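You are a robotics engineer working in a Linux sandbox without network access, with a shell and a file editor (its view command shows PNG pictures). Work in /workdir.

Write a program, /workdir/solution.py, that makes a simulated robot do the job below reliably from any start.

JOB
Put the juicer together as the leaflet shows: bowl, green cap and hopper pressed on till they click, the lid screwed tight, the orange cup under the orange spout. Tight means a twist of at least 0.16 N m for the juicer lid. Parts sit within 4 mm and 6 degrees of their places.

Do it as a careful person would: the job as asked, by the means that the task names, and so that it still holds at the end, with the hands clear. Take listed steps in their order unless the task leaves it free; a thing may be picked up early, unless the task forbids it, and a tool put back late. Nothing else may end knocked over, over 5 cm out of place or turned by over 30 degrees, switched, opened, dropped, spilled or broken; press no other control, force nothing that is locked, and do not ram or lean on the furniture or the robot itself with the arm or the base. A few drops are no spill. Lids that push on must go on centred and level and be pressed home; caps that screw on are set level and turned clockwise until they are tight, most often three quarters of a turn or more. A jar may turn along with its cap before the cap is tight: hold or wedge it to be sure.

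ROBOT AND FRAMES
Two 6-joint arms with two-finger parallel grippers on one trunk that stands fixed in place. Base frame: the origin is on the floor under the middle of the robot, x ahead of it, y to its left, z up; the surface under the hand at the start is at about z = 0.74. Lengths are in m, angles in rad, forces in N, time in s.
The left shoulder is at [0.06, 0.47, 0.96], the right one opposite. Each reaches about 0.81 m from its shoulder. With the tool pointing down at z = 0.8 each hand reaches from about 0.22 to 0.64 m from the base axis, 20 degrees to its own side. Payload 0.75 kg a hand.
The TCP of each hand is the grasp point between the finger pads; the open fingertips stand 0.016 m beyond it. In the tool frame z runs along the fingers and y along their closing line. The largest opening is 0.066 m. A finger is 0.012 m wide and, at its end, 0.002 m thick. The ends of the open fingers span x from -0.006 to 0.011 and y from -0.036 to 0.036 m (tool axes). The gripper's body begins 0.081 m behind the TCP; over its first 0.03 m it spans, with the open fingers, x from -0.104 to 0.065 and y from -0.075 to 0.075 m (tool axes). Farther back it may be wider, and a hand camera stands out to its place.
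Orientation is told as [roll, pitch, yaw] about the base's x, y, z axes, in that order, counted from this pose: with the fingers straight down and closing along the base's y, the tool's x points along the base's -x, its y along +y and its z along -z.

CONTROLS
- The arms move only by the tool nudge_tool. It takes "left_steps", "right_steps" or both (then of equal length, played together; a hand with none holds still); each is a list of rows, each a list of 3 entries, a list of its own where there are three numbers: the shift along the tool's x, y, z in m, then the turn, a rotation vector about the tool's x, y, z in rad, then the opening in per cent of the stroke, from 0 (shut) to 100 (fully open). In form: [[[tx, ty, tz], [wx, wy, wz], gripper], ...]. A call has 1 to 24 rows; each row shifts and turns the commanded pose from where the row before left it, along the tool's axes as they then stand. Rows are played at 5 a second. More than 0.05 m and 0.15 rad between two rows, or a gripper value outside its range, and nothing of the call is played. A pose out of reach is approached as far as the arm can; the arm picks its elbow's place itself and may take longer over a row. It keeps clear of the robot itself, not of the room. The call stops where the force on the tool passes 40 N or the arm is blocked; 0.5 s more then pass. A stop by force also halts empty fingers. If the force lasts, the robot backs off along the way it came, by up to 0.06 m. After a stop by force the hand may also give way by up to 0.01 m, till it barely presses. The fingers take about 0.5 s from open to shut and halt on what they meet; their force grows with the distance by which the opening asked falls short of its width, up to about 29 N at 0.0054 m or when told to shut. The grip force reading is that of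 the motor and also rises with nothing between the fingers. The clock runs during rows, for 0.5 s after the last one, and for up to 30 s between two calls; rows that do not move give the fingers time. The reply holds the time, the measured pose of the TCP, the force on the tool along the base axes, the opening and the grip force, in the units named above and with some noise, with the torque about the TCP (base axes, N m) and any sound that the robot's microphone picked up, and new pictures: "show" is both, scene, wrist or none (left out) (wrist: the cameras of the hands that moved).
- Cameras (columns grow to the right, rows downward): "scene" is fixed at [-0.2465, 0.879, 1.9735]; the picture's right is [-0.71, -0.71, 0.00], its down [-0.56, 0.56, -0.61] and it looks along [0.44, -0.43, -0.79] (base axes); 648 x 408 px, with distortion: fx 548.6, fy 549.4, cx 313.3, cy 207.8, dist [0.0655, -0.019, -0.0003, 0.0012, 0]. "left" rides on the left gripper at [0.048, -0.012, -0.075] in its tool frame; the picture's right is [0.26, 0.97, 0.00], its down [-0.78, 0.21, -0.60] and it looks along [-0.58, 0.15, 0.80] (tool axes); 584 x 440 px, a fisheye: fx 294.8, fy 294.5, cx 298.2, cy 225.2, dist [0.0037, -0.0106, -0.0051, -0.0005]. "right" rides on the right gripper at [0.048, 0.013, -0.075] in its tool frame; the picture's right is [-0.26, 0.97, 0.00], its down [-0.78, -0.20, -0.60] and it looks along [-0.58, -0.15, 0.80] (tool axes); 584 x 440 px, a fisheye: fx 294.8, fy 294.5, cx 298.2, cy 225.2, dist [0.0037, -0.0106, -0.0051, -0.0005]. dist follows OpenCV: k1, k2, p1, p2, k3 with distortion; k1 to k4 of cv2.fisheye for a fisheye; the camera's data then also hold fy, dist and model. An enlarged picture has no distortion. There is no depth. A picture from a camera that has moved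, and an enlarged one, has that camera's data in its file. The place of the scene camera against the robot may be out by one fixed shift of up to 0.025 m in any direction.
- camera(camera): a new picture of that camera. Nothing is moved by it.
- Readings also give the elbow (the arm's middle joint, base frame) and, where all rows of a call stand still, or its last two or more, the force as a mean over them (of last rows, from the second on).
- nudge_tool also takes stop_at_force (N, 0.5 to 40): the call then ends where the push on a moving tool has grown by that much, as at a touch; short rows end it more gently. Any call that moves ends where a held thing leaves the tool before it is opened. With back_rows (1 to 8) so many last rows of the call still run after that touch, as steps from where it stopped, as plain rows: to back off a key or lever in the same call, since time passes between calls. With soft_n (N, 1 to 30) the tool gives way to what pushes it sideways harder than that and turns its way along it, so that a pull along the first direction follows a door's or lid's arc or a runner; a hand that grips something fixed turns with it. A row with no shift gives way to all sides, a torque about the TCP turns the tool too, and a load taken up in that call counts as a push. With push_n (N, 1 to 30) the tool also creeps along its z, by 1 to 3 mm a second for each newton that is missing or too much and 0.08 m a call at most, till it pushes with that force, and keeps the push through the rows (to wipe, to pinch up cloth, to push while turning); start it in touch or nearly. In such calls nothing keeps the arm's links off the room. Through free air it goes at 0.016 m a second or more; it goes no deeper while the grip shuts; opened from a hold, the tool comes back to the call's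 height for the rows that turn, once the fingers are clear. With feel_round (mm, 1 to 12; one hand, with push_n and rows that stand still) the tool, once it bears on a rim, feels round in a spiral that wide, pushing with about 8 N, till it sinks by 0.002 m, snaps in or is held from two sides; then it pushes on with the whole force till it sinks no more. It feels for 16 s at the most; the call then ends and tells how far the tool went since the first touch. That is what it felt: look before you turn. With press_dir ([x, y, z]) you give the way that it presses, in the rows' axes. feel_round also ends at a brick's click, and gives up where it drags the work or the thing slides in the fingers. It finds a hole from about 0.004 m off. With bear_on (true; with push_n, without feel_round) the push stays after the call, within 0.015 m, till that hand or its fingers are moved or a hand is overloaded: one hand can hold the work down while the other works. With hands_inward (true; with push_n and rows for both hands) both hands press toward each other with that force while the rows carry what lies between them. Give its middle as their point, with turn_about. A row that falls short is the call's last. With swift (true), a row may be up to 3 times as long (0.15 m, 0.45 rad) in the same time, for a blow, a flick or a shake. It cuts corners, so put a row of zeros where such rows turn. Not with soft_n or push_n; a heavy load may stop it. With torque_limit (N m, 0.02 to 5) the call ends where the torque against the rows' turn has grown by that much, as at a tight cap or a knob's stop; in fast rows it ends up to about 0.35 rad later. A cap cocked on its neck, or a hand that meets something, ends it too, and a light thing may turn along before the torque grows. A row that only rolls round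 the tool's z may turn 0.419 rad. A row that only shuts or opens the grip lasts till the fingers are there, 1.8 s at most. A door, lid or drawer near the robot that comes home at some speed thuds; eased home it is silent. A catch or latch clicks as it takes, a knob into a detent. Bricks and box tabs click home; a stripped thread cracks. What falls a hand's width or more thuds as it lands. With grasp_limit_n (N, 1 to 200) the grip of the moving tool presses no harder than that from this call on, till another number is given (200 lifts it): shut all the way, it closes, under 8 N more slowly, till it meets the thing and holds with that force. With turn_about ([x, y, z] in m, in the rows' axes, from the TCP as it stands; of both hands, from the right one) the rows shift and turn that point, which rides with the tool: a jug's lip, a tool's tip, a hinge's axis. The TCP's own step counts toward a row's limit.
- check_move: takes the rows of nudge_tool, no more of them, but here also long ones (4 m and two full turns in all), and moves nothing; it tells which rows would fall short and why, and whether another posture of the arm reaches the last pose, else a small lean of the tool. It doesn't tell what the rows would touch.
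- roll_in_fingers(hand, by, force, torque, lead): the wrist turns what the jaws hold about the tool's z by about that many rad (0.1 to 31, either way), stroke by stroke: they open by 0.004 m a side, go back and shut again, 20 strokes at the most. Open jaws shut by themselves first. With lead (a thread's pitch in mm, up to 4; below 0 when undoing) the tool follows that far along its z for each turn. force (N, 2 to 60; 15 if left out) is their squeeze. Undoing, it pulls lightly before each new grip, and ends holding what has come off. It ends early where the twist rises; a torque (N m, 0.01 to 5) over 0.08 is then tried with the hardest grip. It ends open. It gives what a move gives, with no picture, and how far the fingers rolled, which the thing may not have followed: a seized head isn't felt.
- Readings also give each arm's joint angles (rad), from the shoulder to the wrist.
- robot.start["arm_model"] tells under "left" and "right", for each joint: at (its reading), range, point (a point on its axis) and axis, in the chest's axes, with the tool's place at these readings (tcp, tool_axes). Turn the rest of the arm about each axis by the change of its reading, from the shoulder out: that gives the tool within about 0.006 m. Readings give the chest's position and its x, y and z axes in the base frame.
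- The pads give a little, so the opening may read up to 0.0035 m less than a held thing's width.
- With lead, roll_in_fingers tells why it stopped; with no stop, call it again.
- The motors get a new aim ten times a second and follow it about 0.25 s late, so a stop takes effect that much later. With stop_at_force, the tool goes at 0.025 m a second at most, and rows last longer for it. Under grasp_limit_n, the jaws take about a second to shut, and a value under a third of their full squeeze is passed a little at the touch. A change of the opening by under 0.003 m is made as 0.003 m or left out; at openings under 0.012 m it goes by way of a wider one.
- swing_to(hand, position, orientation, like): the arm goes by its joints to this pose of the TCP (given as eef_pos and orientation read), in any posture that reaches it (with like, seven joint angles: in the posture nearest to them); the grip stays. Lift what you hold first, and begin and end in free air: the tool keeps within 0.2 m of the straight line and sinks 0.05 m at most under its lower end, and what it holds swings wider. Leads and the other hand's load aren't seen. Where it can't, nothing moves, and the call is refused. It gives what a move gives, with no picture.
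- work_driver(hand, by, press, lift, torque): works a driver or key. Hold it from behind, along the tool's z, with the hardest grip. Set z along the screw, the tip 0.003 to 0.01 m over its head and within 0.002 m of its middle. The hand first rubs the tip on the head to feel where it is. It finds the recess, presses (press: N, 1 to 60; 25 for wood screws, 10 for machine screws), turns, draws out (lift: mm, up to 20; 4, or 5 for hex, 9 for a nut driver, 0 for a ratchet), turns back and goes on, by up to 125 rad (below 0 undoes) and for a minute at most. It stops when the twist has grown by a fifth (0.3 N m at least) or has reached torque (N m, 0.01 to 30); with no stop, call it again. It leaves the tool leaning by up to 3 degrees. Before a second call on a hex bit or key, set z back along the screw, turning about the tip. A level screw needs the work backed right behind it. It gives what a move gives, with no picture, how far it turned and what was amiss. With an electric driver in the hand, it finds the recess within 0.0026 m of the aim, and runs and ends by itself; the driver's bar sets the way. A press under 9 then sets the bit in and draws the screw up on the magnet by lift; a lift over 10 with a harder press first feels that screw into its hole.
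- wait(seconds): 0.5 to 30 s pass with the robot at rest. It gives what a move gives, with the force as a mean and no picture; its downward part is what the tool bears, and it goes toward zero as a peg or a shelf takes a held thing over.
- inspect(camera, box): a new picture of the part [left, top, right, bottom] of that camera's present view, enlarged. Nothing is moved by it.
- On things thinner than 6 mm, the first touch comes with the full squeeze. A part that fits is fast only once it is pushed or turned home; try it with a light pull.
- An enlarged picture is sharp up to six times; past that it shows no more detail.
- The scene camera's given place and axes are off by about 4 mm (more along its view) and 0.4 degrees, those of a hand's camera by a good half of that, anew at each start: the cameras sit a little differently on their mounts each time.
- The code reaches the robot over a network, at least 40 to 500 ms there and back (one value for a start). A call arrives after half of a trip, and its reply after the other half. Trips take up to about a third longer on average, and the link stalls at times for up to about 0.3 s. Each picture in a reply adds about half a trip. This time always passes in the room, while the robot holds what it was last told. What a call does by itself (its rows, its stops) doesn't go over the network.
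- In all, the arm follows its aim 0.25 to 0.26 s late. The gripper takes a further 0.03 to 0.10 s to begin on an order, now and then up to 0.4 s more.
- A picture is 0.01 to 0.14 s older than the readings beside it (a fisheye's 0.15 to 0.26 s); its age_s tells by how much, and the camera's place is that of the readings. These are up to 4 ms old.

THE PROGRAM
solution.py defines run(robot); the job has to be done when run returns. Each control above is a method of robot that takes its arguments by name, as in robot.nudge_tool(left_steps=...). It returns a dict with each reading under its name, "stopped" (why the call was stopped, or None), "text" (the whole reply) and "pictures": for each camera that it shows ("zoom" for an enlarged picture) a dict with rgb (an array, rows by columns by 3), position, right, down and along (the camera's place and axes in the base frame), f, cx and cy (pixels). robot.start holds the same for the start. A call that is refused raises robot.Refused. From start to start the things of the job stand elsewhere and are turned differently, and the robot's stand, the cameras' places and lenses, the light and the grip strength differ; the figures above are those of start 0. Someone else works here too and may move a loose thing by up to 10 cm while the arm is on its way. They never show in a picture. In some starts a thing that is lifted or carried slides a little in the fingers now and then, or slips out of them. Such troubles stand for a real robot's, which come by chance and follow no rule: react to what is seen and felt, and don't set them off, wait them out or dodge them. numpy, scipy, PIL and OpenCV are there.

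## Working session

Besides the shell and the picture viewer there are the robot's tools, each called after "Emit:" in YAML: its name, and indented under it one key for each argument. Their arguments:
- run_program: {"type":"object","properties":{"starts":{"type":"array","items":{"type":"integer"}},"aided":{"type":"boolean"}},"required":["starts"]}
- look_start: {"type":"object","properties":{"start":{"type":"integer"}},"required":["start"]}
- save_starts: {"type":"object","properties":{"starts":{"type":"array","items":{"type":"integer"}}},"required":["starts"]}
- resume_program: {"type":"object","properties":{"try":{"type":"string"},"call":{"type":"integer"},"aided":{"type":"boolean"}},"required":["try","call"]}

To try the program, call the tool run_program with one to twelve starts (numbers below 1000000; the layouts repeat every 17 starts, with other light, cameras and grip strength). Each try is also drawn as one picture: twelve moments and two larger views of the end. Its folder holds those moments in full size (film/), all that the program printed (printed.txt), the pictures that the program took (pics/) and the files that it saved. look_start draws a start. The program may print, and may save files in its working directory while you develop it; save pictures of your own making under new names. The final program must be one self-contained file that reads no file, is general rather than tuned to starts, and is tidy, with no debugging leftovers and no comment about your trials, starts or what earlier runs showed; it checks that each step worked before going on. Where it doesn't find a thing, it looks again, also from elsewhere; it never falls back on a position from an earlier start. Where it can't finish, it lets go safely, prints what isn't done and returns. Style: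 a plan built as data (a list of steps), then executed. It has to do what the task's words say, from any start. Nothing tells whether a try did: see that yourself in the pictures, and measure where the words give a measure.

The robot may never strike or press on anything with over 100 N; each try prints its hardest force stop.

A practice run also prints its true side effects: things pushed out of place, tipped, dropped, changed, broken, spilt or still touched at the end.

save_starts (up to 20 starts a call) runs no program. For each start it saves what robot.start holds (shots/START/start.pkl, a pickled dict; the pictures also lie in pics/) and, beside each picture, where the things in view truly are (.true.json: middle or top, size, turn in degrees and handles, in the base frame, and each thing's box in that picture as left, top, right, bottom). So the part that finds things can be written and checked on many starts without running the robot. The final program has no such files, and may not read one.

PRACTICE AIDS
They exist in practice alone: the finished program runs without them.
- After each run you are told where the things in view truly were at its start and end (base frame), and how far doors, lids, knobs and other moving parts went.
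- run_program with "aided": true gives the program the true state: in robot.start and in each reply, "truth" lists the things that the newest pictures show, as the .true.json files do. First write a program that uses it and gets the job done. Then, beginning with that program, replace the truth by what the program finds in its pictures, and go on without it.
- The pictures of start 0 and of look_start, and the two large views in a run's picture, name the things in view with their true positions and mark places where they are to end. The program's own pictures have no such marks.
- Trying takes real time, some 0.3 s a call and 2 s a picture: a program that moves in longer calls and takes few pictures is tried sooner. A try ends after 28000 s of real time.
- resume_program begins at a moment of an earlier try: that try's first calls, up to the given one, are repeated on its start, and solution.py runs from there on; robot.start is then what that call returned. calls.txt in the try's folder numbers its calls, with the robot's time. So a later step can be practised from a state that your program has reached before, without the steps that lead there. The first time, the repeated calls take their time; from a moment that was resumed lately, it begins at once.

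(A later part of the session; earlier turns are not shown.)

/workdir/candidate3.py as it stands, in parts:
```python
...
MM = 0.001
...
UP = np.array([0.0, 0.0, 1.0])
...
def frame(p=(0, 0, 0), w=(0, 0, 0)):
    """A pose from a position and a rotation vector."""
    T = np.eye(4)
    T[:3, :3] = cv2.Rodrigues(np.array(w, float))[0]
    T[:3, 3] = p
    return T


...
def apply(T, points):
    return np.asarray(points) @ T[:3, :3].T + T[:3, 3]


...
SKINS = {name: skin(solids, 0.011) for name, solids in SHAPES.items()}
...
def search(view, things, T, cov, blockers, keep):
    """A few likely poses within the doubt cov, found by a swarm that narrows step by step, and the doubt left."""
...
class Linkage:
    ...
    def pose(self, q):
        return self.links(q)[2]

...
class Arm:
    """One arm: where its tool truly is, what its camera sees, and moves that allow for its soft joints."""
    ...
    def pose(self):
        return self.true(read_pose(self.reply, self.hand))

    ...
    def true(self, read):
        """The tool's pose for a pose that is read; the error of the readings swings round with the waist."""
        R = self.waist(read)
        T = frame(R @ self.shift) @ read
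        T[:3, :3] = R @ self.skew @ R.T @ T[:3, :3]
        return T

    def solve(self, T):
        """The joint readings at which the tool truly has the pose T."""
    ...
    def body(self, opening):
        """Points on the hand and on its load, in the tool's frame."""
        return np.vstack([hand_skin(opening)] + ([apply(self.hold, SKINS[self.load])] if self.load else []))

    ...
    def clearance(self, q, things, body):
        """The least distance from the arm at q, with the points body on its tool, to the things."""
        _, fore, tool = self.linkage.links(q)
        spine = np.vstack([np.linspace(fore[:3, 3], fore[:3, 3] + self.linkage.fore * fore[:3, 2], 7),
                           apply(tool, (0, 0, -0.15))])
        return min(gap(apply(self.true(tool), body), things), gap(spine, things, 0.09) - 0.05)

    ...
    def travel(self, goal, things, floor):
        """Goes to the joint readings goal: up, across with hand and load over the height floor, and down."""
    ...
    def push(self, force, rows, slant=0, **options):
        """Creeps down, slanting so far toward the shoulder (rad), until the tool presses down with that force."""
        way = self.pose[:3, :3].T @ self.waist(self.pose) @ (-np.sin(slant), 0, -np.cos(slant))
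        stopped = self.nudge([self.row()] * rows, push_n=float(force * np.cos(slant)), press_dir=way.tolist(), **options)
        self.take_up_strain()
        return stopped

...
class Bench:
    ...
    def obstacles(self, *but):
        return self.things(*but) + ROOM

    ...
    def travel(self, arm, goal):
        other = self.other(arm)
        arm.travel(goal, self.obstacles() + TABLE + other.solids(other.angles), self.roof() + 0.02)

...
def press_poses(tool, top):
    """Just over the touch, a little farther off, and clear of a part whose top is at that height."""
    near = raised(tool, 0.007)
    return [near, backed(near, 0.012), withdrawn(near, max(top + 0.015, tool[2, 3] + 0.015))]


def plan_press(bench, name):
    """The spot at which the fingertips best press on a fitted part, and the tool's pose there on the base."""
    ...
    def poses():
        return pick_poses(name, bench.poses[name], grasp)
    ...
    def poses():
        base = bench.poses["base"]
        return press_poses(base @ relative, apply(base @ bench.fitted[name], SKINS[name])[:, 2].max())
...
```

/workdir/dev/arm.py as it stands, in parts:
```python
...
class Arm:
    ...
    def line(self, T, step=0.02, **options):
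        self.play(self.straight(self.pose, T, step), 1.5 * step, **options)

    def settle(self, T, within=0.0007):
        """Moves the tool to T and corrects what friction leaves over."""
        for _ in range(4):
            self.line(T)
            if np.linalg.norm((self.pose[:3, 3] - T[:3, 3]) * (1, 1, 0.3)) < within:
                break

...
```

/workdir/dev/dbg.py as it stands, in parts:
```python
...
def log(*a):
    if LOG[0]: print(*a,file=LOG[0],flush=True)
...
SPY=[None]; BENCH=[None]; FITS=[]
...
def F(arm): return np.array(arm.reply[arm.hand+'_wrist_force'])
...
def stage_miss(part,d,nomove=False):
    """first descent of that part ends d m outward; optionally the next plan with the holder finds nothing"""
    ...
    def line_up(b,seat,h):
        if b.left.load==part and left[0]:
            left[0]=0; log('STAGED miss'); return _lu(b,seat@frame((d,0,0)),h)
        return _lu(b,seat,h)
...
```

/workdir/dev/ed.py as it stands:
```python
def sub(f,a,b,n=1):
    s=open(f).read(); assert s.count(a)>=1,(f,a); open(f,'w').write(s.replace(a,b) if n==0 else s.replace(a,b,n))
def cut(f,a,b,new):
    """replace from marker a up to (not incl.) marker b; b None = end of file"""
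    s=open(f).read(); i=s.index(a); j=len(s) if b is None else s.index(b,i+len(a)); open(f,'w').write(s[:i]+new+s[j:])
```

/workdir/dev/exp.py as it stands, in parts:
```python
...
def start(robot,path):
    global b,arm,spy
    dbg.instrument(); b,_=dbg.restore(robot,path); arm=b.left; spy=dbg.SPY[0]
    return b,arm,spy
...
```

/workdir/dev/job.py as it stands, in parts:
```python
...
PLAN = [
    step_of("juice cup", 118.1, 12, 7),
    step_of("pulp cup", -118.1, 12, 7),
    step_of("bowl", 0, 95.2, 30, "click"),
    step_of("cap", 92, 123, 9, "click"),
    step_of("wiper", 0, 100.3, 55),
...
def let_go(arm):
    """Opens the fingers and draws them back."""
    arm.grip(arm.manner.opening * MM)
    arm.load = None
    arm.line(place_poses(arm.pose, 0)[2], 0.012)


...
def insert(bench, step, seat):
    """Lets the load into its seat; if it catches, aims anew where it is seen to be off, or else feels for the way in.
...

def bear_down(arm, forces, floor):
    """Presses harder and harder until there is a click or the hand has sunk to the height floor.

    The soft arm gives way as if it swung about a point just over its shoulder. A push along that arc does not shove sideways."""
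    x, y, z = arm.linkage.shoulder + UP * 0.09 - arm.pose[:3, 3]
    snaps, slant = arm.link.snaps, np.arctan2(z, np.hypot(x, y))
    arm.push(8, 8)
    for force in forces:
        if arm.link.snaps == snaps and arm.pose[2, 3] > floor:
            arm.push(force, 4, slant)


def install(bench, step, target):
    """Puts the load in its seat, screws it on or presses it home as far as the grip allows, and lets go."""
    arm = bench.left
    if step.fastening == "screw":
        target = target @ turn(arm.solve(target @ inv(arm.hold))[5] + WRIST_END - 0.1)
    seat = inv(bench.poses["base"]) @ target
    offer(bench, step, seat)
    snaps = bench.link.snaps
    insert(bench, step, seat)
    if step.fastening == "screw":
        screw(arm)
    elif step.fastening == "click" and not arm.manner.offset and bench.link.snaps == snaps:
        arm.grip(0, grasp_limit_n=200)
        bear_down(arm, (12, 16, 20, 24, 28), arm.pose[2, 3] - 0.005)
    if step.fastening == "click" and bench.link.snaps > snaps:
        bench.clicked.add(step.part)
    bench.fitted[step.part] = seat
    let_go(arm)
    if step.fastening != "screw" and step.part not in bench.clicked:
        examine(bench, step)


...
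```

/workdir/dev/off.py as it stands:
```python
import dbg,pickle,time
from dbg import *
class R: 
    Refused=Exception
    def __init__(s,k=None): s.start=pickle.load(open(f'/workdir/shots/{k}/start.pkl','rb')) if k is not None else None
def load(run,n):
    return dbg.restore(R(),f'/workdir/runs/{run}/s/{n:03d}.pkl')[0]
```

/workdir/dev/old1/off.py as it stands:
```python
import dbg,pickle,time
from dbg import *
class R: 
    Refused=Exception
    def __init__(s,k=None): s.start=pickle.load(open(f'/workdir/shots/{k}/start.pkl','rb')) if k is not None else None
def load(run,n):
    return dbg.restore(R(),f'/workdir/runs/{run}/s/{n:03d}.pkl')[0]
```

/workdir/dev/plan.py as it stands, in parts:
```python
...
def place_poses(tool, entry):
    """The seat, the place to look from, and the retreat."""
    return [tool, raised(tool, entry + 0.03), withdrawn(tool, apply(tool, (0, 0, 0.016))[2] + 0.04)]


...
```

```bash
cd /workdir; cmp solution.py candidate3.py && echo same; cd dev; cat > t_83.py <<'E'
from off import *
b=load('083_start206',230); arm=b.left
np.set_printoptions(precision=3)
print('q',arm.angles,'lead',arm.lead,'F',F(arm),'open',arm.opening,arm.width); print(arm.pose[:3,3],arm.reply['text'][-400:])
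spot,rel=plan_press(b,'cap'); base=b.poses['base']
P=press_poses(base@rel,apply(base@b.fitted['cap'],SKINS['cap'])[:,2].max())
arm.opening=spot[3]*MM
def play(path,step,**o):
    for q in path:
        T=arm.true(arm.linkage.pose(q)); print(q,T[:3,3],round(arm.clearance(q,b.obstacles(),arm.body(arm.width)),4))
arm.play=play
b.travel(arm,arm.solve(P[2]))
b=load('083_start206',231); arm=b.left
print('q',arm.angles,arm.pose[:3,3],arm.reply['text'])
E
OMP_NUM_THREADS=1 python t_83.py; ls ../runs/083_start206/film ../runs/083_start206/o | tr '\n' ' '
```

```text
same
q [-0.944  0.847  0.865  0.004  1.446  0.659] lead [ 0.002 -0.03  -0.007  0.002  0.004 -0.003] F [ 1.8 -1.1 -3.9] open 0.04 0.0399
[0.388 0.019 0.874] ist_force: [-1.0, 0.0, -0.1]
right_wrist_torque: [0.01, -0.01, -0.02]
right_gripper_width: 0.066
right_finger_force: 0.1
right_joint angles: [2.162, -0.061, 0.0, 1.939, -0.031, 1.264, 0.023]
right_elbow: [0.0369, -0.436, 1.263]
left joints allow a turn about the tool's z of: [2.269, -3.665]
chest position: [-0.0001, -0.0, 0.96]
chest axes: [[1.0, 0.0, -0.0001], [0.0, 1.0, 0.0], [0.0001, 0.0, 1.0]]
[-0.945  0.821  0.888  0.007  1.417  0.546] [0.39  0.017 0.882] 0.0053
[-0.946  0.794  0.911  0.011  1.388  0.433] [0.391 0.015 0.89 ] 0.0066
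[-0.947  0.768  0.934  0.014  1.359  0.319] [0.393 0.013 0.899] 0.0077
[-0.948  0.741  0.956  0.018  1.33   0.206] [0.394 0.012 0.907] 0.0128
[-0.949  0.715  0.979  0.021  1.301  0.093] [0.395 0.01  0.915] 0.0158
[-0.95   0.688  1.002  0.025  1.272 -0.021] [0.396 0.009 0.924] 0.0196
[-0.951  0.662  1.025  0.028  1.243 -0.134] [0.397 0.008 0.932] 0.0255
q [-0.954  0.754  1.011  0.043  1.272  0.139] [0.393 0.015 0.884] t: 355.1
left_eef_pos: [0.3928, 0.0148, 0.8815]
left_orientation: [0.056, -0.097, -1.106]
left_wrist_force: [-4.7, 7.3, -3.4]
left_wrist_torque: [-0.13, -0.07, -0.67]
left_gripper_width: 0.031
left_finger_force: 33.6
left_joint angles: [0.953, 0.754, 0.0, 1.012, -0.044, 1.271, -0.14]
left_elbow: [0.204, 0.2669, 1.1377]
right_eef_pos: [-0.1178, -0.1952, 0.973]
right_orientation: [-0.03, -0.002, 2.149]
right_wrist_force: [-0.1, -0.3, -0.2]
right_wrist_torque: [0.0, 0.01, -0.02]
right_gripper_width: 0.066
right_finger_force: 0.1
right_joint angles: [2.162, -0.061, 0.0, 1.939, -0.031, 1.264, 0.023]
right_elbow: [0.0369, -0.436, 1.263]
left joints allow a turn about the tool's z of: [2.793, -3.142]
chest position: [0.0, -0.0, 0.96]
chest axes: [[1.0, 0.0, -0.0001], [0.0, 1.0, 0.0], [0.0001, 0.0, 1.0]]
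heard: pop
stops so far: 1
stopped in row 8 (left hand): the arm was blocked; the commanded pose is now the measured one
../runs/083_start206/film: 00_0s.png 01_27s.png 02_54s.png 03_77s.png 04_102s.png 05_135s.png 06_161s.png 07_204s.png 08_257s.png 09_319s.png 10_398s.png 11_449s.png  ../runs/083_start206/o: 199_check_hold_cap.jpg 200_sight_base.jpg 203_check_hold_cap.jpg 204_sight_base.jpg 217_check_hold_cap.jpg 220_check_hold_cap.jpg 230_look_on_juicer_cap2.jpg 230_sight_base.jpg 233_sight_base.jpg 249_sight_base.jpg 260_sight_wiper.jpg 261_review_lid.jpg 263_sight_wiper.jpg 271_check_hold_wiper.jpg 273_check_hold_wiper.jpg 274_sight_base.jpg 277_check_hold_wiper.jpg 278_sight_base.jpg 293_check_hold_wiper.jpg 297_look_on_juicer_wiper2.jpg 297_sight_base.jpg 
```

```bash
cd /workdir; cat >> dev/dbg.py <<'E'
def verbose():
    n=A.Arm.nudge
    def nudge(s,rows,**o):
        r=n(s,rows,**o); d=np.sum([x[0] for x in rows],0)*1000
        log(f"      n{SPY[0].n} rows {len(rows)} sum {d} g {rows[-1][2]} { {k:(round(v,1) if np.isscalar(v) else '') for k,v in o.items()} } -> {s.pose[:3,3]*1000} rpy {np.degrees(s.reply[s.hand+'_orientation'])} F {F(s)} w {s.width} q {np.round(s.angles,3).tolist()}")
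        return r
    A.Arm.nudge=nudge
E
cat > solution.py <<'E'
import sys; sys.path.insert(0,'/workdir/dev')
import dbg
def run(robot):
    dbg.stage_miss('cap',0.004); dbg.PLAN[4:]=[]; dbg.verbose()
    dbg.run(robot,'/workdir/runs/077_start206/s/197.pkl')
E
cd dev; cat > t_up.py <<'E'
from off import *
import glob,re
for f in sorted(glob.glob('/workdir/runs/0[5-7]*_start*/log.txt')):
    run=f.split('/')[-2]
    if int(run[:3])<58: continue
    s=open(f).read(); out=[]
    for part in ('cap','hopper'):
        m=re.search(r'offer .*REL %s .*?\n(.*?)== %s call (\d+)'%(part,part),s,re.S) if False else None
        i=s.find('REL %s est'%part)
        if i<0: continue
        m=re.search(r'== %s call (\d+)'%part,s[i:]); seg=s[i:i+m.start()]; p=re.findall(r'push (\d+) z ([\d.]+)',seg)
        if p:
            st=pickle.load(open(f'/workdir/runs/{run}/s/{int(m[1]):03d}.pkl','rb')); r=st['eyes']['left']['reply']
            out.append(f"{part} push {p[-1][0]} rise {r['left_eef_pos'][2]*1000+st['eyes']['left']['shift'][2]*1000-float(p[-1][1]):.0f} q {r['left_joint angles'][1]} {'OOR' if 'out of reach' in seg else ''}")
    print(run,out)
E
OMP_NUM_THREADS=1 python t_up.py
```

```text
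058_start80 ['cap push 24 rise 25 q 0.723 ']
058_start81 ['cap push 20 rise 32 q 0.342 ']
058_start82 ['cap push 20 rise 30 q 0.508 ']
058_start83 []
059_start117 ['cap push 16 rise 34 q 0.77 ']
059_start85 ['cap push 24 rise 24 q 0.787 ']
059_start92 ['cap push 24 rise 25 q 0.578 ']
059_start93 ['cap push 16 rise 25 q 0.595 ']
059_start94 ['cap push 12 rise 30 q 0.7 ']
059_start99 ['cap push 12 rise 34 q 0.496 ']
060_start85 []
061_start85 []
062_start85 []
063_start85 []
064_start85 []
065_start85 []Traceback (most recent call last):
  File "/workdir/dev/t_up.py", line 11, in <module>
    m=re.search(r'== %s call (\d+)'%part,s[i:]); seg=s[i:i+m.start()]; p=re.findall(r'push (\d+) z ([\d.]+)',seg)
                                                           ^^^^^^^
AttributeError: 'NoneType' object has no attribute 'start'
```

Emit:
resume_program:
  try: "077_start206"
  call: 197
  aided: true

```text
start 206: the program ran to its end; ended at 385 s after 66 calls; force stops 0; side effects: none; picture: runs/084_start206/film.png
truly, at the start (base frame, m): juicer base middle [0.397, 0.1, 0.802], turned -90.0 degrees; juice cup middle [0.241, -0.283, 0.779], turned 111.0 degrees; pulp cup middle [0.368, -0.376, 0.779], turned 58.0 degrees; wiper frame middle [0.543, 0.502, 0.775], turned -5.0 degrees; juicer strainer middle [0.364, -0.256, 0.782], turned -95.0 degrees; juicer auger middle [0.253, -0.415, 0.787], turned -158.0 degrees; food pusher middle [0.245, 0.027, 0.786], turned -33.0 degrees; juicer bowl middle [0.28, 0.401, 0.77], turned -74.0 degrees; drip stop cap middle [0.271, 0.176, 0.751], turned 21.0 degrees; juicer lid middle [0.472, 0.345, 0.792], turned -176.0 degrees; juicer hopper middle [0.522, -0.228, 0.758], turned -106.0 degrees
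truly, at the end (base frame, m): juicer base middle [0.396, 0.1, 0.802], turned -90.0 degrees; juice cup middle [0.396, -0.02, 0.791], turned 153.0 degrees; pulp cup middle [0.398, 0.217, 0.791], turned -2.0 degrees; wiper frame middle [0.543, 0.502, 0.775], turned -5.0 degrees; juicer strainer middle [0.423, -0.287, 0.782], turned -95.0 degrees; juicer auger middle [0.253, -0.415, 0.787], turned -158.0 degrees; food pusher middle [0.245, 0.027, 0.786], turned -33.0 degrees; juicer bowl middle [0.408, 0.097, 0.865], turned -90.0 degrees; drip stop cap middle [0.396, 0.008, 0.874], turned -168.0 degrees; juicer lid middle [0.472, 0.345, 0.792], turned -176.0 degrees; juicer hopper middle [0.522, -0.228, 0.758], turned -106.0 degrees
cap: the cap did not click
The juicer is put together.
```

```bash
cd /workdir; cp candidate3.py solution.py; d=$(ls -d runs/*_start206 | tail -1); sed -n '/offer/,$p' $d/log.txt | grep -v -E "review|vantage|^    push" | cut -c1-250 | head -40
```

```text
  offer [214 t=316.1] cpu 1.4 REL cap est [-2.8  3.7 12.3] true [-2.7  4.  13. ] tilt 0
      n215 rows 10 sum [0. 0. 0.] g 0.0 {'push_n': 6.0, 'press_dir': ''} -> [395.4   9.3 890. ] rpy [  1.   -1.2 -92.2] F [ 2.9 -2.4  7.7] w 0.0215 q [-0.942, 0.857, 0.795, 0.0, 1.463, 0.667]
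      n216 rows 6 sum [0. 0. 0.] g 0.0 {'push_n': 6.0, 'press_dir': ''} -> [395.9   9.  889. ] rpy [  1.2  -1.3 -92.2] F [ 2.5 -3.3  5.4] w 0.0215 q [-0.942, 0.856, 0.8, 0.002, 1.455, 0.666]
  lower [216 t=320.6] cpu 0.0 {} F [ 2.5 -3.3  5.4] w 0.0215
      n217 rows 2 sum [0. 0. 0.] g 0.0 {} -> [396.1   8.9 888.5] rpy [  1.1  -1.4 -92.2] F [ 1.4 -1.2  4.8] w 0.0213 q [-0.941, 0.857, 0.8, -0.001, 1.454, 0.668]
   [218] check_hold cap 0.87 n=181 d=[-0.6  0.1  3.9] [ 4.3 12.4  0. ]
  rests_in [218 t=321.7] cpu 0.0 False 13.7 REL cap est [-0.5  1.3  7.2] true [-0.7  3.   2. ] tilt 14
   [219 t=326.1] {'push_n': 6.0, 'feel_round': 4} the left tool went since the first touch: [0.0004, 0.0013, -0.0067] | stopped in row 8 (left hand): it sank and bears again, or is held from two sides; the commanded pose is now the measured one [5.7,
      n219 rows 8 sum [0. 0. 0.] g 0.0 {'push_n': 6.0, 'press_dir': '', 'feel_round': 4} -> [396.3  10.1 879.7] rpy [  1.5  -1.7 -92.1] F [ 5.7 -5.9  6.8] w 0.0201 q [-0.941, 0.849, 0.845, 0.003, 1.409, 0.666]
  lower [219 t=326.1] cpu 0.0 {'feel_round': 4} F [ 5.7 -5.9  6.8] w 0.0201
      n220 rows 2 sum [0. 0. 0.] g 0.0 {} -> [396.5   9.9 879.7] rpy [  1.5  -1.8 -92.1] F [ 4.8 -8.5  5.4] w 0.0201 q [-0.94, 0.849, 0.845, 0.001, 1.408, 0.666]
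   [221] check_hold cap 0.81 n=172 d=[-2.   1.3  3.9] [ -4.8 -12.8  -0. ]
  rests_in [221 t=327.2] cpu 0.0 True 0.9 REL cap est [-0.3  0.8  2.8] true [-0.7 -0.   1. ] tilt 1
      n222 rows 2 sum [0. 0. 0.] g 0.0 {'grasp_limit_n': 200} -> [396.5  10.  879.8] rpy [  1.7  -1.7 -92.1] F [ 1.2 -1.4  2.1] w 0.0195 q [-0.941, 0.847, 0.848, 0.004, 1.405, 0.666]
      n223 rows 8 sum [0. 0. 0.] g 0.0 {'push_n': 8.0, 'press_dir': ''} -> [396.8   9.8 879.6] rpy [  1.9  -1.9 -92.1] F [ 1.6 -2.4 10.1] w 0.0196 q [-0.942, 0.844, 0.854, 0.006, 1.397, 0.664]
      n224 rows 4 sum [0. 0. 0.] g 0.0 {'push_n': 11.5, 'press_dir': ''} -> [396.7   9.9 879.6] rpy [  2.1  -2.3 -92.1] F [ 4.6 -5.3 12. ] w 0.0196 q [-0.941, 0.835, 0.872, 0.004, 1.381, 0.665]
      n225 rows 4 sum [0. 0. 0.] g 0.0 {'push_n': 15.3, 'press_dir': ''} -> [396.7  10.2 879.8] rpy [  2.6  -2.8 -92.1] F [ 4.  -4.2 16.7] w 0.0196 q [-0.941, 0.821, 0.897, 0.005, 1.357, 0.665]
      n226 rows 4 sum [0. 0. 0.] g 0.0 {'push_n': 19.2, 'press_dir': ''} -> [396.8  10.5 880.1] rpy [  3.1  -3.5 -92.2] F [ 2.3 -4.3 18.7] w 0.0196 q [-0.94, 0.806, 0.926, 0.005, 1.329, 0.666]
      n227 rows 4 sum [0. 0. 0.] g 0.0 {'push_n': 23.0, 'press_dir': ''} -> [396.8  10.7 880.2] rpy [  3.6  -4.2 -92.2] F [ 1.9 -2.9 23. ] w 0.0196 q [-0.94, 0.79, 0.956, 0.004, 1.299, 0.666]
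      n228 rows 4 sum [0. 0. 0.] g 0.0 {'push_n': 26.8, 'press_dir': ''} -> [396.7  11.  880.4] rpy [  4.2  -4.9 -92.2] F [ 2.  -2.3 28.1] w 0.0196 q [-0.94, 0.775, 0.984, 0.005, 1.271, 0.665]
      n229 rows 2 sum [0. 0. 0.] g 60.6 {} -> [392.9  18.5 848.5] rpy [  2.2  -2.4 -92. ] F [-2.7  3.7  0.6] w 0.0396 q [-0.937, 0.818, 1.008, 0.004, 1.258, 0.667]
      n230 rows 6 sum [ -3.2   2.7 -55.4] g 60.6 {} -> [389.5  21.  878.1] rpy [  0.7  -0.5 -92.1] F [ 1.1 -2.  -3.4] w 0.0396 q [-0.94, 0.809, 0.924, 0.004, 1.394, 0.668]
   [231] sight base 0.65 n=1513 d=[-0.3 -0.5  0.5] [-0.  -0.   0.1]
   [231] look_on_juicer cap 0.87 n=103 d=[-0.3  0.2  1.7] [0.2 0.2 0. ]
  look_on_juicer [231 t=341.5] cpu 0.5 {} [ 0. -1. -0.] tilt 0/0
  rests_in [231 t=341.5] cpu 0.0 True 0.3 REL cap est [ 0.  -0.3  1.7] true [ 0.3 -0.   2. ] tilt 0
== cap call 231 t=341.5
      n232 rows 8 sum [-17.6   2.7 -49. ] g 12.1 {} -> [395.1   7.1 931.3] rpy [  0.4 -12.4 -47.2] F [ 6.8 -9.4  0.9] w 0.0072 q [-0.957, 0.66, 1.03, 0.037, 1.238, -0.142]
   [233] sight base 0.61 n=2037 d=[-1.3 -0.1  0.4] [ 0.3  0.4 -0.3]
      n234 rows 2 sum [ 5.4  3.1 27.7] g 12.1 {} -> [397.6   7.  926.4] rpy [  0.3 -12.4 -47.7] F [-2.6  3.7  0.6] w 0.0072 q [-0.954, 0.666, 1.037, 0.033, 1.225, -0.131]
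      n235 rows 2 sum [ 0.2 -2.1  5.6] g 12.1 {} -> [399.1   6.4 920.3] rpy [  0.8 -12.4 -47.3] F [-3.1  6.7  0.6] w 0.0072 q [-0.957, 0.677, 1.038, 0.045, 1.214, -0.143]
      n236 rows 1 sum [-1.2 -0.5  4.3] g 12.1 {} -> [399.    5.2 914.9] rpy [  0.7 -12.2 -47.6] F [-4.6  5.7  0.9] w 0.0072 q [-0.957, 0.687, 1.039, 0.042, 1.207, -0.138]
      n237 rows 1 sum [-0.4  0.5  4.2] g 12.1 {} -> [399.5   4.6 911.8] rpy [  0.7 -12.2 -47.7] F [-3.8  4.8  0.4] w 0.0072 q [-0.957, 0.692, 1.04, 0.041, 1.2, -0.137]
      n238 rows 1 sum [0.1 0.5 3. ] g 12.1 {} -> [400.4   1.7 910.9] rpy [  0.3 -12.8 -47.6] F [-0.2  0.4  2.4] w 0.0072 q [-0.956, 0.695, 1.038, 0.035, 1.187, -0.135]
      n239 rows 1 sum [2.6 2.  1.6] g 12.1 {} -> [400.3   3.9 908.3] rpy [  0.3 -12.1 -47.6] F [-3.2  4.4 -0.2] w 0.0072 q [-0.954, 0.699, 1.039, 0.033, 1.194, -0.132]
  descend [239 t=351.0] cpu 0.0 left over [ 0.1 -0.7 -0.5]
      n240 rows 8 sum [0. 0. 0.] g 12.1 {'push_n': 8.0, 'press_dir': ''} -> [402.4   1.7 908.3] rpy [  0.2 -13.  -47.8] F [-0.7 -0.5  8.7] w 0.0073 q [-0.953, 0.7, 1.039, 0.033, 1.178, -0.128]
      n241 rows 4 sum [0. 0. 0.] g 12.1 {'push_n': 14.6, 'press_dir': ''} -> [402.2   2.1 908.3] rpy [  0.1 -13.6 -47.8] F [ 2.7 -4.5 15.1] w 0.0073 q [-0.952, 0.69, 1.059, 0.032, 1.158, -0.128]
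      n242 rows 4 sum [0. 0. 0.] g 12.1 {'push_n': 20.4, 'press_dir': ''} -> [402.2   2.4 908.5] rpy [  0.  -14.6 -47.7] F [ 2.9 -4.5 19.8] w 0.0072 q [-0.952, 0.675, 1.089, 0.033, 1.125, -0.13]
      n243 rows 4 sum [0. 0. 0.] g 12.1 {'push_n': 25.2, 'press_dir': ''} -> [402.3   2.5 908.5] rpy [ -0.2 -15.7 -47.7] F [ 1.8 -3.2 26.1] w 0.0072 q [-0.951, 0.66, 1.118, 0.031, 1.091, -0.128]
```

```bash
cd /workdir/dev; python - <<'E'
from ed import *
cut('job.py','def bear_down(','def install(','''def bear_down(arm, forces, floor):
    """Presses harder and harder until there is a click or the hand has sunk to the height floor, and eases off again.

    The soft arm gives way as if it swung about a point just over its shoulder. A push along that arc does not shove sideways."""
    x, y, z = arm.linkage.shoulder + UP * 0.09 - arm.pose[:3, 3]
    snaps, slant = arm.link.snaps, np.arctan2(z, np.hypot(x, y))
    arm.push(8, 8)
    for force in forces:
        if arm.link.snaps == snaps and arm.pose[2, 3] > floor:
            arm.push(force, 4, slant)
    for force in (10, 3):
        arm.push(force, 4, slant)


''')
E
cd ..; cat > solution.py <<'E'
import sys; sys.path.insert(0,'/workdir/dev')
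import dbg
def run(robot):
    dbg.stage_miss('cap',0.004); dbg.PLAN[4:]=[]; dbg.verbose()
    dbg.run(robot,'/workdir/runs/077_start206/s/197.pkl')
E
```

```text
(no output)
```

Emit:
resume_program:
  try: "077_start206"
  call: 197
  aided: true

```text
start 206: the program ran to its end; ended at 400 s after 77 calls; force stops 0; side effects: none; picture: runs/085_start206/film.png
truly, at the start (base frame, m): juicer base middle [0.397, 0.1, 0.802], turned -90.0 degrees; juice cup middle [0.241, -0.283, 0.779], turned 111.0 degrees; pulp cup middle [0.368, -0.376, 0.779], turned 58.0 degrees; wiper frame middle [0.543, 0.502, 0.775], turned -5.0 degrees; juicer strainer middle [0.364, -0.256, 0.782], turned -95.0 degrees; juicer auger middle [0.253, -0.415, 0.787], turned -158.0 degrees; food pusher middle [0.245, 0.027, 0.786], turned -33.0 degrees; juicer bowl middle [0.28, 0.401, 0.77], turned -74.0 degrees; drip stop cap middle [0.271, 0.176, 0.751], turned 21.0 degrees; juicer lid middle [0.472, 0.345, 0.792], turned -176.0 degrees; juicer hopper middle [0.522, -0.228, 0.758], turned -106.0 degrees
truly, at the end (base frame, m): juicer base middle [0.397, 0.1, 0.802], turned -90.0 degrees; juice cup middle [0.397, -0.02, 0.791], turned 153.0 degrees; pulp cup middle [0.398, 0.217, 0.791], turned -1.0 degrees; wiper frame middle [0.543, 0.502, 0.775], turned -5.0 degrees; juicer strainer middle [0.423, -0.287, 0.782], turned -95.0 degrees; juicer auger middle [0.253, -0.415, 0.787], turned -158.0 degrees; food pusher middle [0.245, 0.027, 0.786], turned -33.0 degrees; juicer bowl middle [0.409, 0.097, 0.865], turned -90.0 degrees; drip stop cap middle [0.397, 0.008, 0.874], turned 173.0 degrees; juicer lid middle [0.472, 0.345, 0.792], turned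 -176.0 degrees; juicer hopper middle [0.522, -0.228, 0.758], turned -106.0 degrees
The juicer is put together.
```

```bash
cd /workdir; cp candidate3.py solution.py; d=$(ls -d runs/*_start206 | tail -1); sed -n '/offer/,$p' $d/log.txt | grep -v -E "review|vantage|^    push" | sed -E "s/'press_dir': ''//; s/ q \[.*//" | cut -c1-190 | head -60
```

```text
  offer [219 t=320.8] cpu 1.4 REL cap est [-2.9  3.1  9.4] true [-2.7  3.   9. ] tilt 0
      n220 rows 8 sum [0. 0. 0.] g 0.0 {'push_n': 6.0, } -> [394.3   9.1 893.6] rpy [  1.3  -1.2 -92. ] F [ 4.4 -5.6  6.7] w 0.0215
  lower [220 t=323.1] cpu 0.0 {} F [ 4.4 -5.6  6.7] w 0.0215
      n221 rows 2 sum [0. 0. 0.] g 0.0 {} -> [394.6   8.7 893.2] rpy [  1.4  -1.4 -92. ] F [ 4.2 -5.7  3.2] w 0.0215
   [222] check_hold cap 0.86 n=177 d=[ 0.6 -0.4  1.9] [-0.4  1.7  0. ]
  rests_in [222 t=324.1] cpu 0.0 False 2.5 REL cap est [-2.   2.4  9.9] true [-1.7  2.   8. ] tilt 2
      n223 rows 4 sum [ -3.6   5.2 -25.7] g 0.0 {} -> [397.8   3.7 923.1] rpy [ -0.2  -0.2 -92.6] F [-7.4  9.7 -1.8] w 0.0215
   [224] check_hold cap 0.87 n=175 d=[ 0. -0. -0.] [ 0.  -0.1  0. ]
      n225 rows 1 sum [ 2.  -0.5  4. ] g 0.0 {} -> [396.9   5.7 914.9] rpy [ -0.6   0.5 -92.3] F [ 3.2 -5.   2. ] w 0.0215
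      n226 rows 1 sum [-0.   0.4  4. ] g 0.0 {} -> [397.2   6.1 905.8] rpy [ -0.8   0.7 -92.1] F [ 5.  -6.6  1. ] w 0.0215
      n227 rows 1 sum [-0.5  0.1  4. ] g 0.0 {} -> [397.1   6.8 894.6] rpy [ -0.9   0.9 -91.8] F [  7.1 -11.3   0.7] w 0.0215
  descend [227 t=329.1] cpu 0.0 left over [-0.4  1.3 -1.6]
      n228 rows 4 sum [ -3.1  -1.2 -25.8] g 0.0 {} -> [397.    5.5 911.6] rpy [ -0.3   0.4 -92.4] F [ 3.4 -4.6 -1. ] w 0.0215
      n229 rows 1 sum [0.2 0.3 4. ] g 0.0 {} -> [397.2   5.1 911.5] rpy [ -0.2   0.2 -92.4] F [  9.6 -12.    0.1] w 0.0215
      n230 rows 1 sum [0.6 0.1 4. ] g 0.0 {} -> [397.2   4.8 911.4] rpy [ -0.1   0.1 -92.1] F [  8.4 -10.1   2. ] w 0.0215
      n231 rows 1 sum [0.9 0.1 4. ] g 0.0 {} -> [396.8   5.6 904.2] rpy [ -0.3   0.4 -92.1] F [  8.9 -12.4   0.1] w 0.0215
      n232 rows 1 sum [0.1 0.5 4. ] g 0.0 {} -> [397.2   5.5 901.5] rpy [ -0.3   0.3 -92.1] F [  8.5 -12.3  -0.6] w 0.0215
      n233 rows 1 sum [0.2 0.1 4. ] g 0.0 {} -> [396.5   5.7 895.9] rpy [ -0.4   0.3 -92. ] F [  9.2 -12.4   0.9] w 0.0215
  descend [233 t=334.9] cpu 0.0 left over [-0.8  0.  -0.3]
      n234 rows 10 sum [0. 0. 0.] g 0.0 {'push_n': 6.0, } -> [397.5   5.2 886.5] rpy [  0.1  -0.8 -92. ] F [ 4.4 -6.4  7.2] w 0.0215
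      n235 rows 6 sum [0. 0. 0.] g 0.0 {'push_n': 6.0, } -> [397.6   5.2 886.3] rpy [  0.1  -0.9 -92. ] F [ 2.7 -5.5  8.5] w 0.0215
  lower [235 t=339.5] cpu 0.0 {} F [ 2.7 -5.5  8.5] w 0.0215
      n236 rows 2 sum [0. 0. 0.] g 0.0 {} -> [397.6   5.2 886.3] rpy [  0.1  -0.9 -92. ] F [ 3.4 -4.9  7.1] w 0.0215
   [237] check_hold cap 0.86 n=176 d=[ 1.6 -0.7  0.6] [-3.8 -8.8  0. ]
  rests_in [237 t=340.6] cpu 0.0 False 8.4 REL cap est [0.3 0.9 3.6] true [ 0.3 -1.   0. ] tilt 9
   [238 t=350.8] {'push_n': 6.0, 'feel_round': 4} the left tool went since the first touch: [-0.0001, -0.0033, -0.0069] | stopped in row 6 (left hand): it sank and bears again, or is held fr
      n238 rows 6 sum [0. 0. 0.] g 0.0 {'push_n': 6.0, , 'feel_round': 4} -> [397.7   2.1 879.6] rpy [  0.5  -2.  -92.3] F [ 1.6 -3.1  5.7] w 0.02
  lower [238 t=350.8] cpu 0.0 {'feel_round': 4} F [ 1.6 -3.1  5.7] w 0.02
      n239 rows 2 sum [0. 0. 0.] g 0.0 {} -> [397.6   2.1 879.7] rpy [  0.5  -2.  -92.3] F [ 2.5 -4.8  3.3] w 0.0199
   [240] check_hold cap 0.82 n=184 d=[ 3.6 -2.1  5.9] [3.3 7.  0. ]
  rests_in [240 t=351.9] cpu 0.0 True 0.6 REL cap est [0.6 0.8 3.2] true [ 0.3 -0.   2. ] tilt 0
      n241 rows 2 sum [0. 0. 0.] g 0.0 {'grasp_limit_n': 200} -> [397.5   2.1 879.7] rpy [  0.5  -2.  -92.3] F [ 3.7 -3.8  3.9] w 0.0196
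      n242 rows 8 sum [0. 0. 0.] g 0.0 {'push_n': 8.0, } -> [397.8   1.9 879.6] rpy [  0.7  -2.2 -92.3] F [ 3.3 -3.8  9.5] w 0.0196
      n243 rows 4 sum [0. 0. 0.] g 0.0 {'push_n': 11.5, } -> [397.7   2.  879.7] rpy [  1.   -2.6 -92.3] F [ 2.6 -3.1 13. ] w 0.0196
      n244 rows 4 sum [0. 0. 0.] g 0.0 {'push_n': 15.3, } -> [397.6   2.3 879.9] rpy [  1.6  -3.3 -92.3] F [ 2.  -3.3 13.7] w 0.0196
      n245 rows 4 sum [0. 0. 0.] g 0.0 {'push_n': 19.2, } -> [397.6   2.6 880.1] rpy [  2.1  -3.9 -92.3] F [ 2.3 -3.4 19.1] w 0.0196
      n246 rows 4 sum [0. 0. 0.] g 0.0 {'push_n': 23.0, } -> [397.3   2.8 880.2] rpy [  2.7  -4.7 -92.3] F [ 1.7 -3.  23.9] w 0.0196
      n247 rows 4 sum [0. 0. 0.] g 0.0 {'push_n': 26.9, } -> [397.3   3.1 880.3] rpy [  3.2  -5.3 -92.3] F [ 2.5 -3.5 29.2] w 0.0196
      n248 rows 4 sum [0. 0. 0.] g 0.0 {'push_n': 9.6, } -> [397.2   2.7 880.1] rpy [  2.3  -4.3 -92.3] F [-5.   6.6 13.3] w 0.0195
      n249 rows 4 sum [0. 0. 0.] g 0.0 {'push_n': 2.9, } -> [397.4   2.3 879.8] rpy [  1.5  -3.3 -92.3] F [-6.9 10.4  6.5] w 0.0195
      n250 rows 2 sum [0. 0. 0.] g 60.6 {} -> [397.8   2.1 880. ] rpy [  1.6  -3.4 -92.4] F [ 2.9 -4.8  1.7] w 0.0395
      n251 rows 5 sum [ -1.9   1.2 -45.8] g 60.6 {} -> [395.3   5.  902. ] rpy [  0.4  -1.9 -92.4] F [-3.9  4.8 -1.6] w 0.0395
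   [252] sight base 0.69 n=1742 d=[-0.1 -0.1  0.2] [-0.  -0.1  0.1]
   [252] look_on_juicer cap 0.75 n=115 d=[ 0.7 -0.1  2.5] [ 0.1 -0.  -0. ]
  look_on_juicer [252 t=369.8] cpu 0.7 {} [0. 0. 1.] tilt 0/0
  rests_in [252 t=369.8] cpu 0.0 True 0.1 REL cap est [-0.3  0.6  2.5] true [ 0.3 -0.   2. ] tilt 0
== cap call 252 t=369.8
      n253 rows 8 sum [ -1.2   2.3 -28.7] g 12.1 {} -> [396.9   7.5 922.7] rpy [  0.5 -11.6 -47.5] F [ 6.3 -9.1  0.4] w 0.0072
   [254] sight base 0.63 n=2025 d=[-1.6  0.1  1. ] [ 0.2  0.4 -0.2]
      n255 rows 2 sum [-0.8 -0.2  2. ] g 12.1 {} -> [397.8   6.5 921.1] rpy [  0.4 -12.2 -46.9] F [ 7.1 -9.2  0.2] w 0.0072
      n256 rows 1 sum [-2.2  0.5  4.6] g 12.1 {} -> [398.1   5.1 922.9] rpy [  0.3 -12.5 -47.4] F [-2.6  3.4 -2.1] w 0.0072
      n257 rows 1 sum [-1.   1.3  4.3] g 12.1 {} -> [399.7   3.2 926.5] rpy [  0.2 -13.1 -47.4] F [-3.3  4.8 -1.8] w 0.0072
      n258 rows 1 sum [1.4 1.5 3.8] g 12.1 {} -> [402.    3.6 928.8] rpy [  0.4 -12.9 -47.5] F [-4.9  5.6 -1.1] w 0.0072
      n259 rows 1 sum [ 2.7 -0.4  3.5] g 12.1 {} -> [402.1   4.2 927.4] rpy [  0.4 -12.8 -47.1] F [ 1.6 -0.4  1.9] w 0.0072
      n260 rows 1 sum [ 2.4 -0.9  3.6] g 12.1 {} -> [400.6   5.  924.3] rpy [  0.3 -12.2 -47.2] F [-0.5  1.5  0.3] w 0.0072
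      n261 rows 1 sum [ 0.7 -0.4  3.9] g 12.1 {} -> [400.5   5.2 921.7] rpy [  0.3 -12.1 -47.2] F [ 0.7 -0.7  2.4] w 0.0072
      n262 rows 1 sum [ 0.5 -0.5  4. ] g 12.1 {} -> [400.6   5.  918.1] rpy [  0.3 -12.1 -47.4] F [ 0.8 -1.1  2.1] w 0.0072
      n263 rows 1 sum [ 0.7 -0.4  3.9] g 12.1 {} -> [400.8   4.7 914.1] rpy [  0.8 -12.4 -47.5] F [ 2.7 -1.2  2.5] w 0.0072
      n264 rows 1 sum [ 1.1 -0.4  3.9] g 12.1 {} -> [400.    4.4 909.6] rpy [  0.6 -12.2 -47.4] F [ 0.8 -1.9  2.8] w 0.0072
  descend [264 t=383.0] cpu 0.0 left over [-0.4 -0.2  0.8]
```

```bash
cd /workdir/dev; python - <<'E'
from ed import *
sub('job.py','''    arm.line(place_poses(arm.pose, 0)[2], 0.012)''','''    arm.settle(place_poses(arm.pose, 0)[2], 0.004, 0.012)''')
sub('arm.py','''    def settle(self, T, within=0.0007):''','''    def settle(self, T, within=0.0007, step=0.02):''')
sub('arm.py','''            self.line(T)
            if np.linalg''','''            self.line(T, step)
            if np.linalg''')
sub('dbg.py',"seat@frame((d,0,0))","frame((d,0,0))@seat")
E
cd ..; cat > solution.py <<'E'
import sys; sys.path.insert(0,'/workdir/dev')
import dbg
def run(robot):
    dbg.stage_miss('cap',0.003); dbg.PLAN[4:]=[]
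    dbg.run(robot,'/workdir/runs/077_start206/s/197.pkl')
E
```

```text
(no output)
```

Emit:
resume_program:
  try: "077_start206"
  call: 197
  aided: true

```text
start 206: the program ran to its end; ended at 1522 s after 961 calls; force stops 0; side effects: none; picture: runs/086_start206/film.png
truly, at the start (base frame, m): juicer base middle [0.397, 0.1, 0.802], turned -90.0 degrees; juice cup middle [0.241, -0.283, 0.779], turned 111.0 degrees; pulp cup middle [0.368, -0.376, 0.779], turned 58.0 degrees; wiper frame middle [0.543, 0.502, 0.775], turned -5.0 degrees; juicer strainer middle [0.364, -0.256, 0.782], turned -95.0 degrees; juicer auger middle [0.253, -0.415, 0.787], turned -158.0 degrees; food pusher middle [0.245, 0.027, 0.786], turned -33.0 degrees; juicer bowl middle [0.28, 0.401, 0.77], turned -74.0 degrees; drip stop cap middle [0.271, 0.176, 0.751], turned 21.0 degrees; juicer lid middle [0.472, 0.345, 0.792], turned -176.0 degrees; juicer hopper middle [0.522, -0.228, 0.758], turned -106.0 degrees
truly, at the end (base frame, m): juicer base middle [0.397, 0.1, 0.802], turned -90.0 degrees; juice cup middle [0.398, -0.019, 0.791], turned 153.0 degrees; pulp cup middle [0.398, 0.217, 0.791], turned -1.0 degrees; wiper frame middle [0.543, 0.502, 0.775], turned -5.0 degrees; juicer strainer middle [0.423, -0.287, 0.782], turned -95.0 degrees; juicer auger middle [0.253, -0.415, 0.787], turned -158.0 degrees; food pusher middle [0.245, 0.027, 0.786], turned -33.0 degrees; juicer bowl middle [0.409, 0.097, 0.865], turned -90.0 degrees; drip stop cap middle [0.411, -0.021, 0.767], turned 20.0 degrees; juicer lid middle [0.472, 0.345, 0.792], turned -176.0 degrees; juicer hopper middle [0.522, -0.228, 0.758], turned -106.0 degrees
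cap: the cap doesn't go into its seat
cap: no arm can bring the cap to its place
cap: no arm can bring the cap to its place
cap: no arm can bring the cap to its place
cap: no arm can bring the cap to its place
cap: no arm can bring the cap to its place
cap: no arm can bring the cap to its place
cap: no arm can bring the cap to its place
cap: no arm can bring the cap to its place
cap: the cap is not where it was
Not done (too many troubles): cap
```

```bash
cd /workdir; d=$(ls -d runs/*_start206 | tail -1); sed -n '/offer/,$p' $d/log.txt | grep -v -E "review|vantage|^    push" | cut -c1-170 | head -50; sed -i "s/'cap',0.003/'cap',0.0045,True/" solution.py
```

```text
  offer [214 t=316.3] cpu 1.7 REL cap est [-0.4 -3.7 12.2] true [-0.7 -4.  13. ] tilt 0
  lower [216 t=320.7] cpu 0.0 {} F [ 4.5 -6.   8.5] w 0.0215
   [218] check_hold cap 0.49 n=197 d=[ 3.4 -2.2  5.5] [-6.8 -5.4 -0. ]
   [219] check_hold cap 0.89 n=173 d=[ 4.7 -2.7  4.2] [-15.2 -25.5   0. ]
  rests_in [219 t=321.8] cpu 0.0 False 29.4 REL cap est [0.3 0.  6.7] true [ 0.3 -6.  -2. ] tilt 29
   [220 t=329.0] {'push_n': 6.0, 'feel_round': 4} the left tool went since the first touch: [-0.0003, -0.0023, -0.0071] | stopped in row 7 (left hand): it sank and bears 
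  lower [220 t=329.0] cpu 0.0 {'feel_round': 4} F [ 2.9 -4.3  2.8] w 0.0204
   [222] check_hold cap 0.91 n=174 d=[ 4.7 -2.6  5.5] [-1.9 -3.4  0. ]
  rests_in [222 t=330.1] cpu 0.0 False 32.9 REL cap est [-0.5 -0.4  6.6] true [-0.7 -7.  -2. ] tilt 33
!! TROUBLE cap the cap doesn't go into its seat
   [225] check_hold cap 0.95 n=162 d=[-0.1  0.   0. ] [ 0.1  0.1 -0. ]
  recover [225 t=333.5] cpu 0.2 
== cap call 225 t=333.5
  plan_route [225 t=333.5] cpu 2.1 left cost inf direct False tilt 34 target [380. 440. 740.] 0
  lower [227 t=347.4] cpu 0.0 {} F [ 3.6 -6.2 10.9] w 0.02
   [228 t=348.7] {} heard: thud
  put_aside [230 t=351.7] cpu 0.5 [397.3  -1.1 905.6]
== cap call 230 t=351.7
  seek [233 t=358.1] cpu 0.1 cap False merit 0.00 score 0.00 share 0.00
  seek [233 t=358.1] cpu 1.6 cap True merit 0.00 score 0.00 share 0.00
  scan [233 t=358.1] cpu 1.9 missing ['cap'] stra [1, -1] cap [-14, 20, -16] tilt 0/180
   [235] sight pusher 0.84 n=301 d=[ 4.7 -0.1  0.4] [-0.1 -0.  -0.5]
   [237] seek cap 0.00 n=0 d=[0. 0. 0.] [0. 0. 0.]
   [238] seek cap 0.00 n=0 d=[0. 0. 0.] [0. 0. 0.]
   [239] seek cap 0.23 n=40 d=[-28.1  16.4   1.9] [ 0.2  0.4 -1.5]
   [240] seek cap 0.06 n=121 d=[25.  12.2 -0.9] [ 0.1 -0.3 -0.4]
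   [241] seek cap 0.05 n=113 d=[ 18.  -31.   -3.2] [-0.4 -0.3  0.5]
   [242] seek cap 0.08 n=87 d=[21.  -4.5 -0.9] [-0.  -0.2 -0.2]
  seek [242 t=365.1] cpu 1.9 cap False merit 0.00 score 0.00 share 0.00
   [243] seek cap 0.00 n=0 d=[0. 0. 0.] [0. 0. 0.]
   [244] seek cap 0.00 n=0 d=[0. 0. 0.] [0. 0. 0.]
   [245] seek cap 0.00 n=0 d=[0. 0. 0.] [0. 0. 0.]
   [246] seek cap 0.00 n=0 d=[0. 0. 0.] [0. 0. 0.]
   [247] seek cap 0.00 n=0 d=[0. 0. 0.] [0. 0. 0.]
   [248] seek cap 0.00 n=0 d=[0. 0. 0.] [0. 0. 0.]
   [249] seek cap 0.00 n=0 d=[0. 0. 0.] [0. 0. 0.]
   [250] seek cap 0.00 n=0 d=[0. 0. 0.] [0. 0. 0.]
   [251] seek cap 0.00 n=0 d=[0. 0. 0.] [0. 0. 0.]
   [252] seek cap 0.28 n=158 d=[ 16.  -28.6   5.6] [  0.3 -21.9   6.2]
   [253] seek cap 0.00 n=0 d=[0. 0. 0.] [0. 0. 0.]
   [254] seek cap 0.00 n=0 d=[0. 0. 0.] [0. 0. 0.]
   [255] seek cap 0.00 n=0 d=[0. 0. 0.] [0. 0. 0.]
   [256] seek cap 0.00 n=0 d=[0. 0. 0.] [0. 0. 0.]
   [257] seek cap 0.07 n=121 d=[38.  -2.4 -4.4] [-7.1 12.5 -3.7]
   [258] seek cap 0.76 n=87 d=[ -2.4 -27.2  23. ] [  2.5 -25.1  -5.5]
  seek [258 t=365.1] cpu 5.8 cap True merit 0.31 score 0.76 share 1.00
  scan [258 t=365.1] cpu 7.8 missing [] stra [1, -1] cap [-248, -1, -11] tilt 65/180
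== cap call 258 t=365.1
!! TROUBLE cap no arm can bring the cap to its place
  recover [258 t=365.1] cpu 0.0 
```

Emit:
resume_program:
  try: "077_start206"
  call: 197
  aided: true

```text
start 206: the program ran to its end; ended at 2764 s after 2293 calls; force stops 0; side effects: none; picture: runs/087_start206/film.png
truly, at the start (base frame, m): juicer base middle [0.397, 0.1, 0.802], turned -90.0 degrees; juice cup middle [0.241, -0.283, 0.779], turned 111.0 degrees; pulp cup middle [0.368, -0.376, 0.779], turned 58.0 degrees; wiper frame middle [0.543, 0.502, 0.775], turned -5.0 degrees; juicer strainer middle [0.364, -0.256, 0.782], turned -95.0 degrees; juicer auger middle [0.253, -0.415, 0.787], turned -158.0 degrees; food pusher middle [0.245, 0.027, 0.786], turned -33.0 degrees; juicer bowl middle [0.28, 0.401, 0.77], turned -74.0 degrees; drip stop cap middle [0.271, 0.176, 0.751], turned 21.0 degrees; juicer lid middle [0.472, 0.345, 0.792], turned -176.0 degrees; juicer hopper middle [0.522, -0.228, 0.758], turned -106.0 degrees
truly, at the end (base frame, m): juicer base middle [0.397, 0.1, 0.802], turned -90.0 degrees; juice cup middle [0.397, -0.02, 0.791], turned 153.0 degrees; pulp cup middle [0.398, 0.217, 0.791], turned -1.0 degrees; wiper frame middle [0.543, 0.502, 0.775], turned -5.0 degrees; juicer strainer middle [0.423, -0.287, 0.782], turned -95.0 degrees; juicer auger middle [0.253, -0.415, 0.787], turned -158.0 degrees; food pusher middle [0.245, 0.027, 0.786], turned -33.0 degrees; juicer bowl middle [0.409, 0.097, 0.865], turned -90.0 degrees; drip stop cap middle [0.395, -0.002, 0.878], turned 153.0 degrees; juicer lid middle [0.472, 0.345, 0.792], turned -176.0 degrees; juicer hopper middle [0.522, -0.228, 0.758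], turned -106.0 degrees
cap: the cap doesn't go into its seat
cap: no arm can bring the cap to its place
cap: the cap is not where it was
cap: no arm can bring the cap to its place
cap: no arm can bring the cap to its place
cap: no arm can bring the cap to its place
cap: no arm can bring the cap to its place
cap: no arm can bring the cap to its place
cap: no arm can bring the cap to its place
cap: no arm can bring the cap to its place
Not done (too many troubles): cap
```

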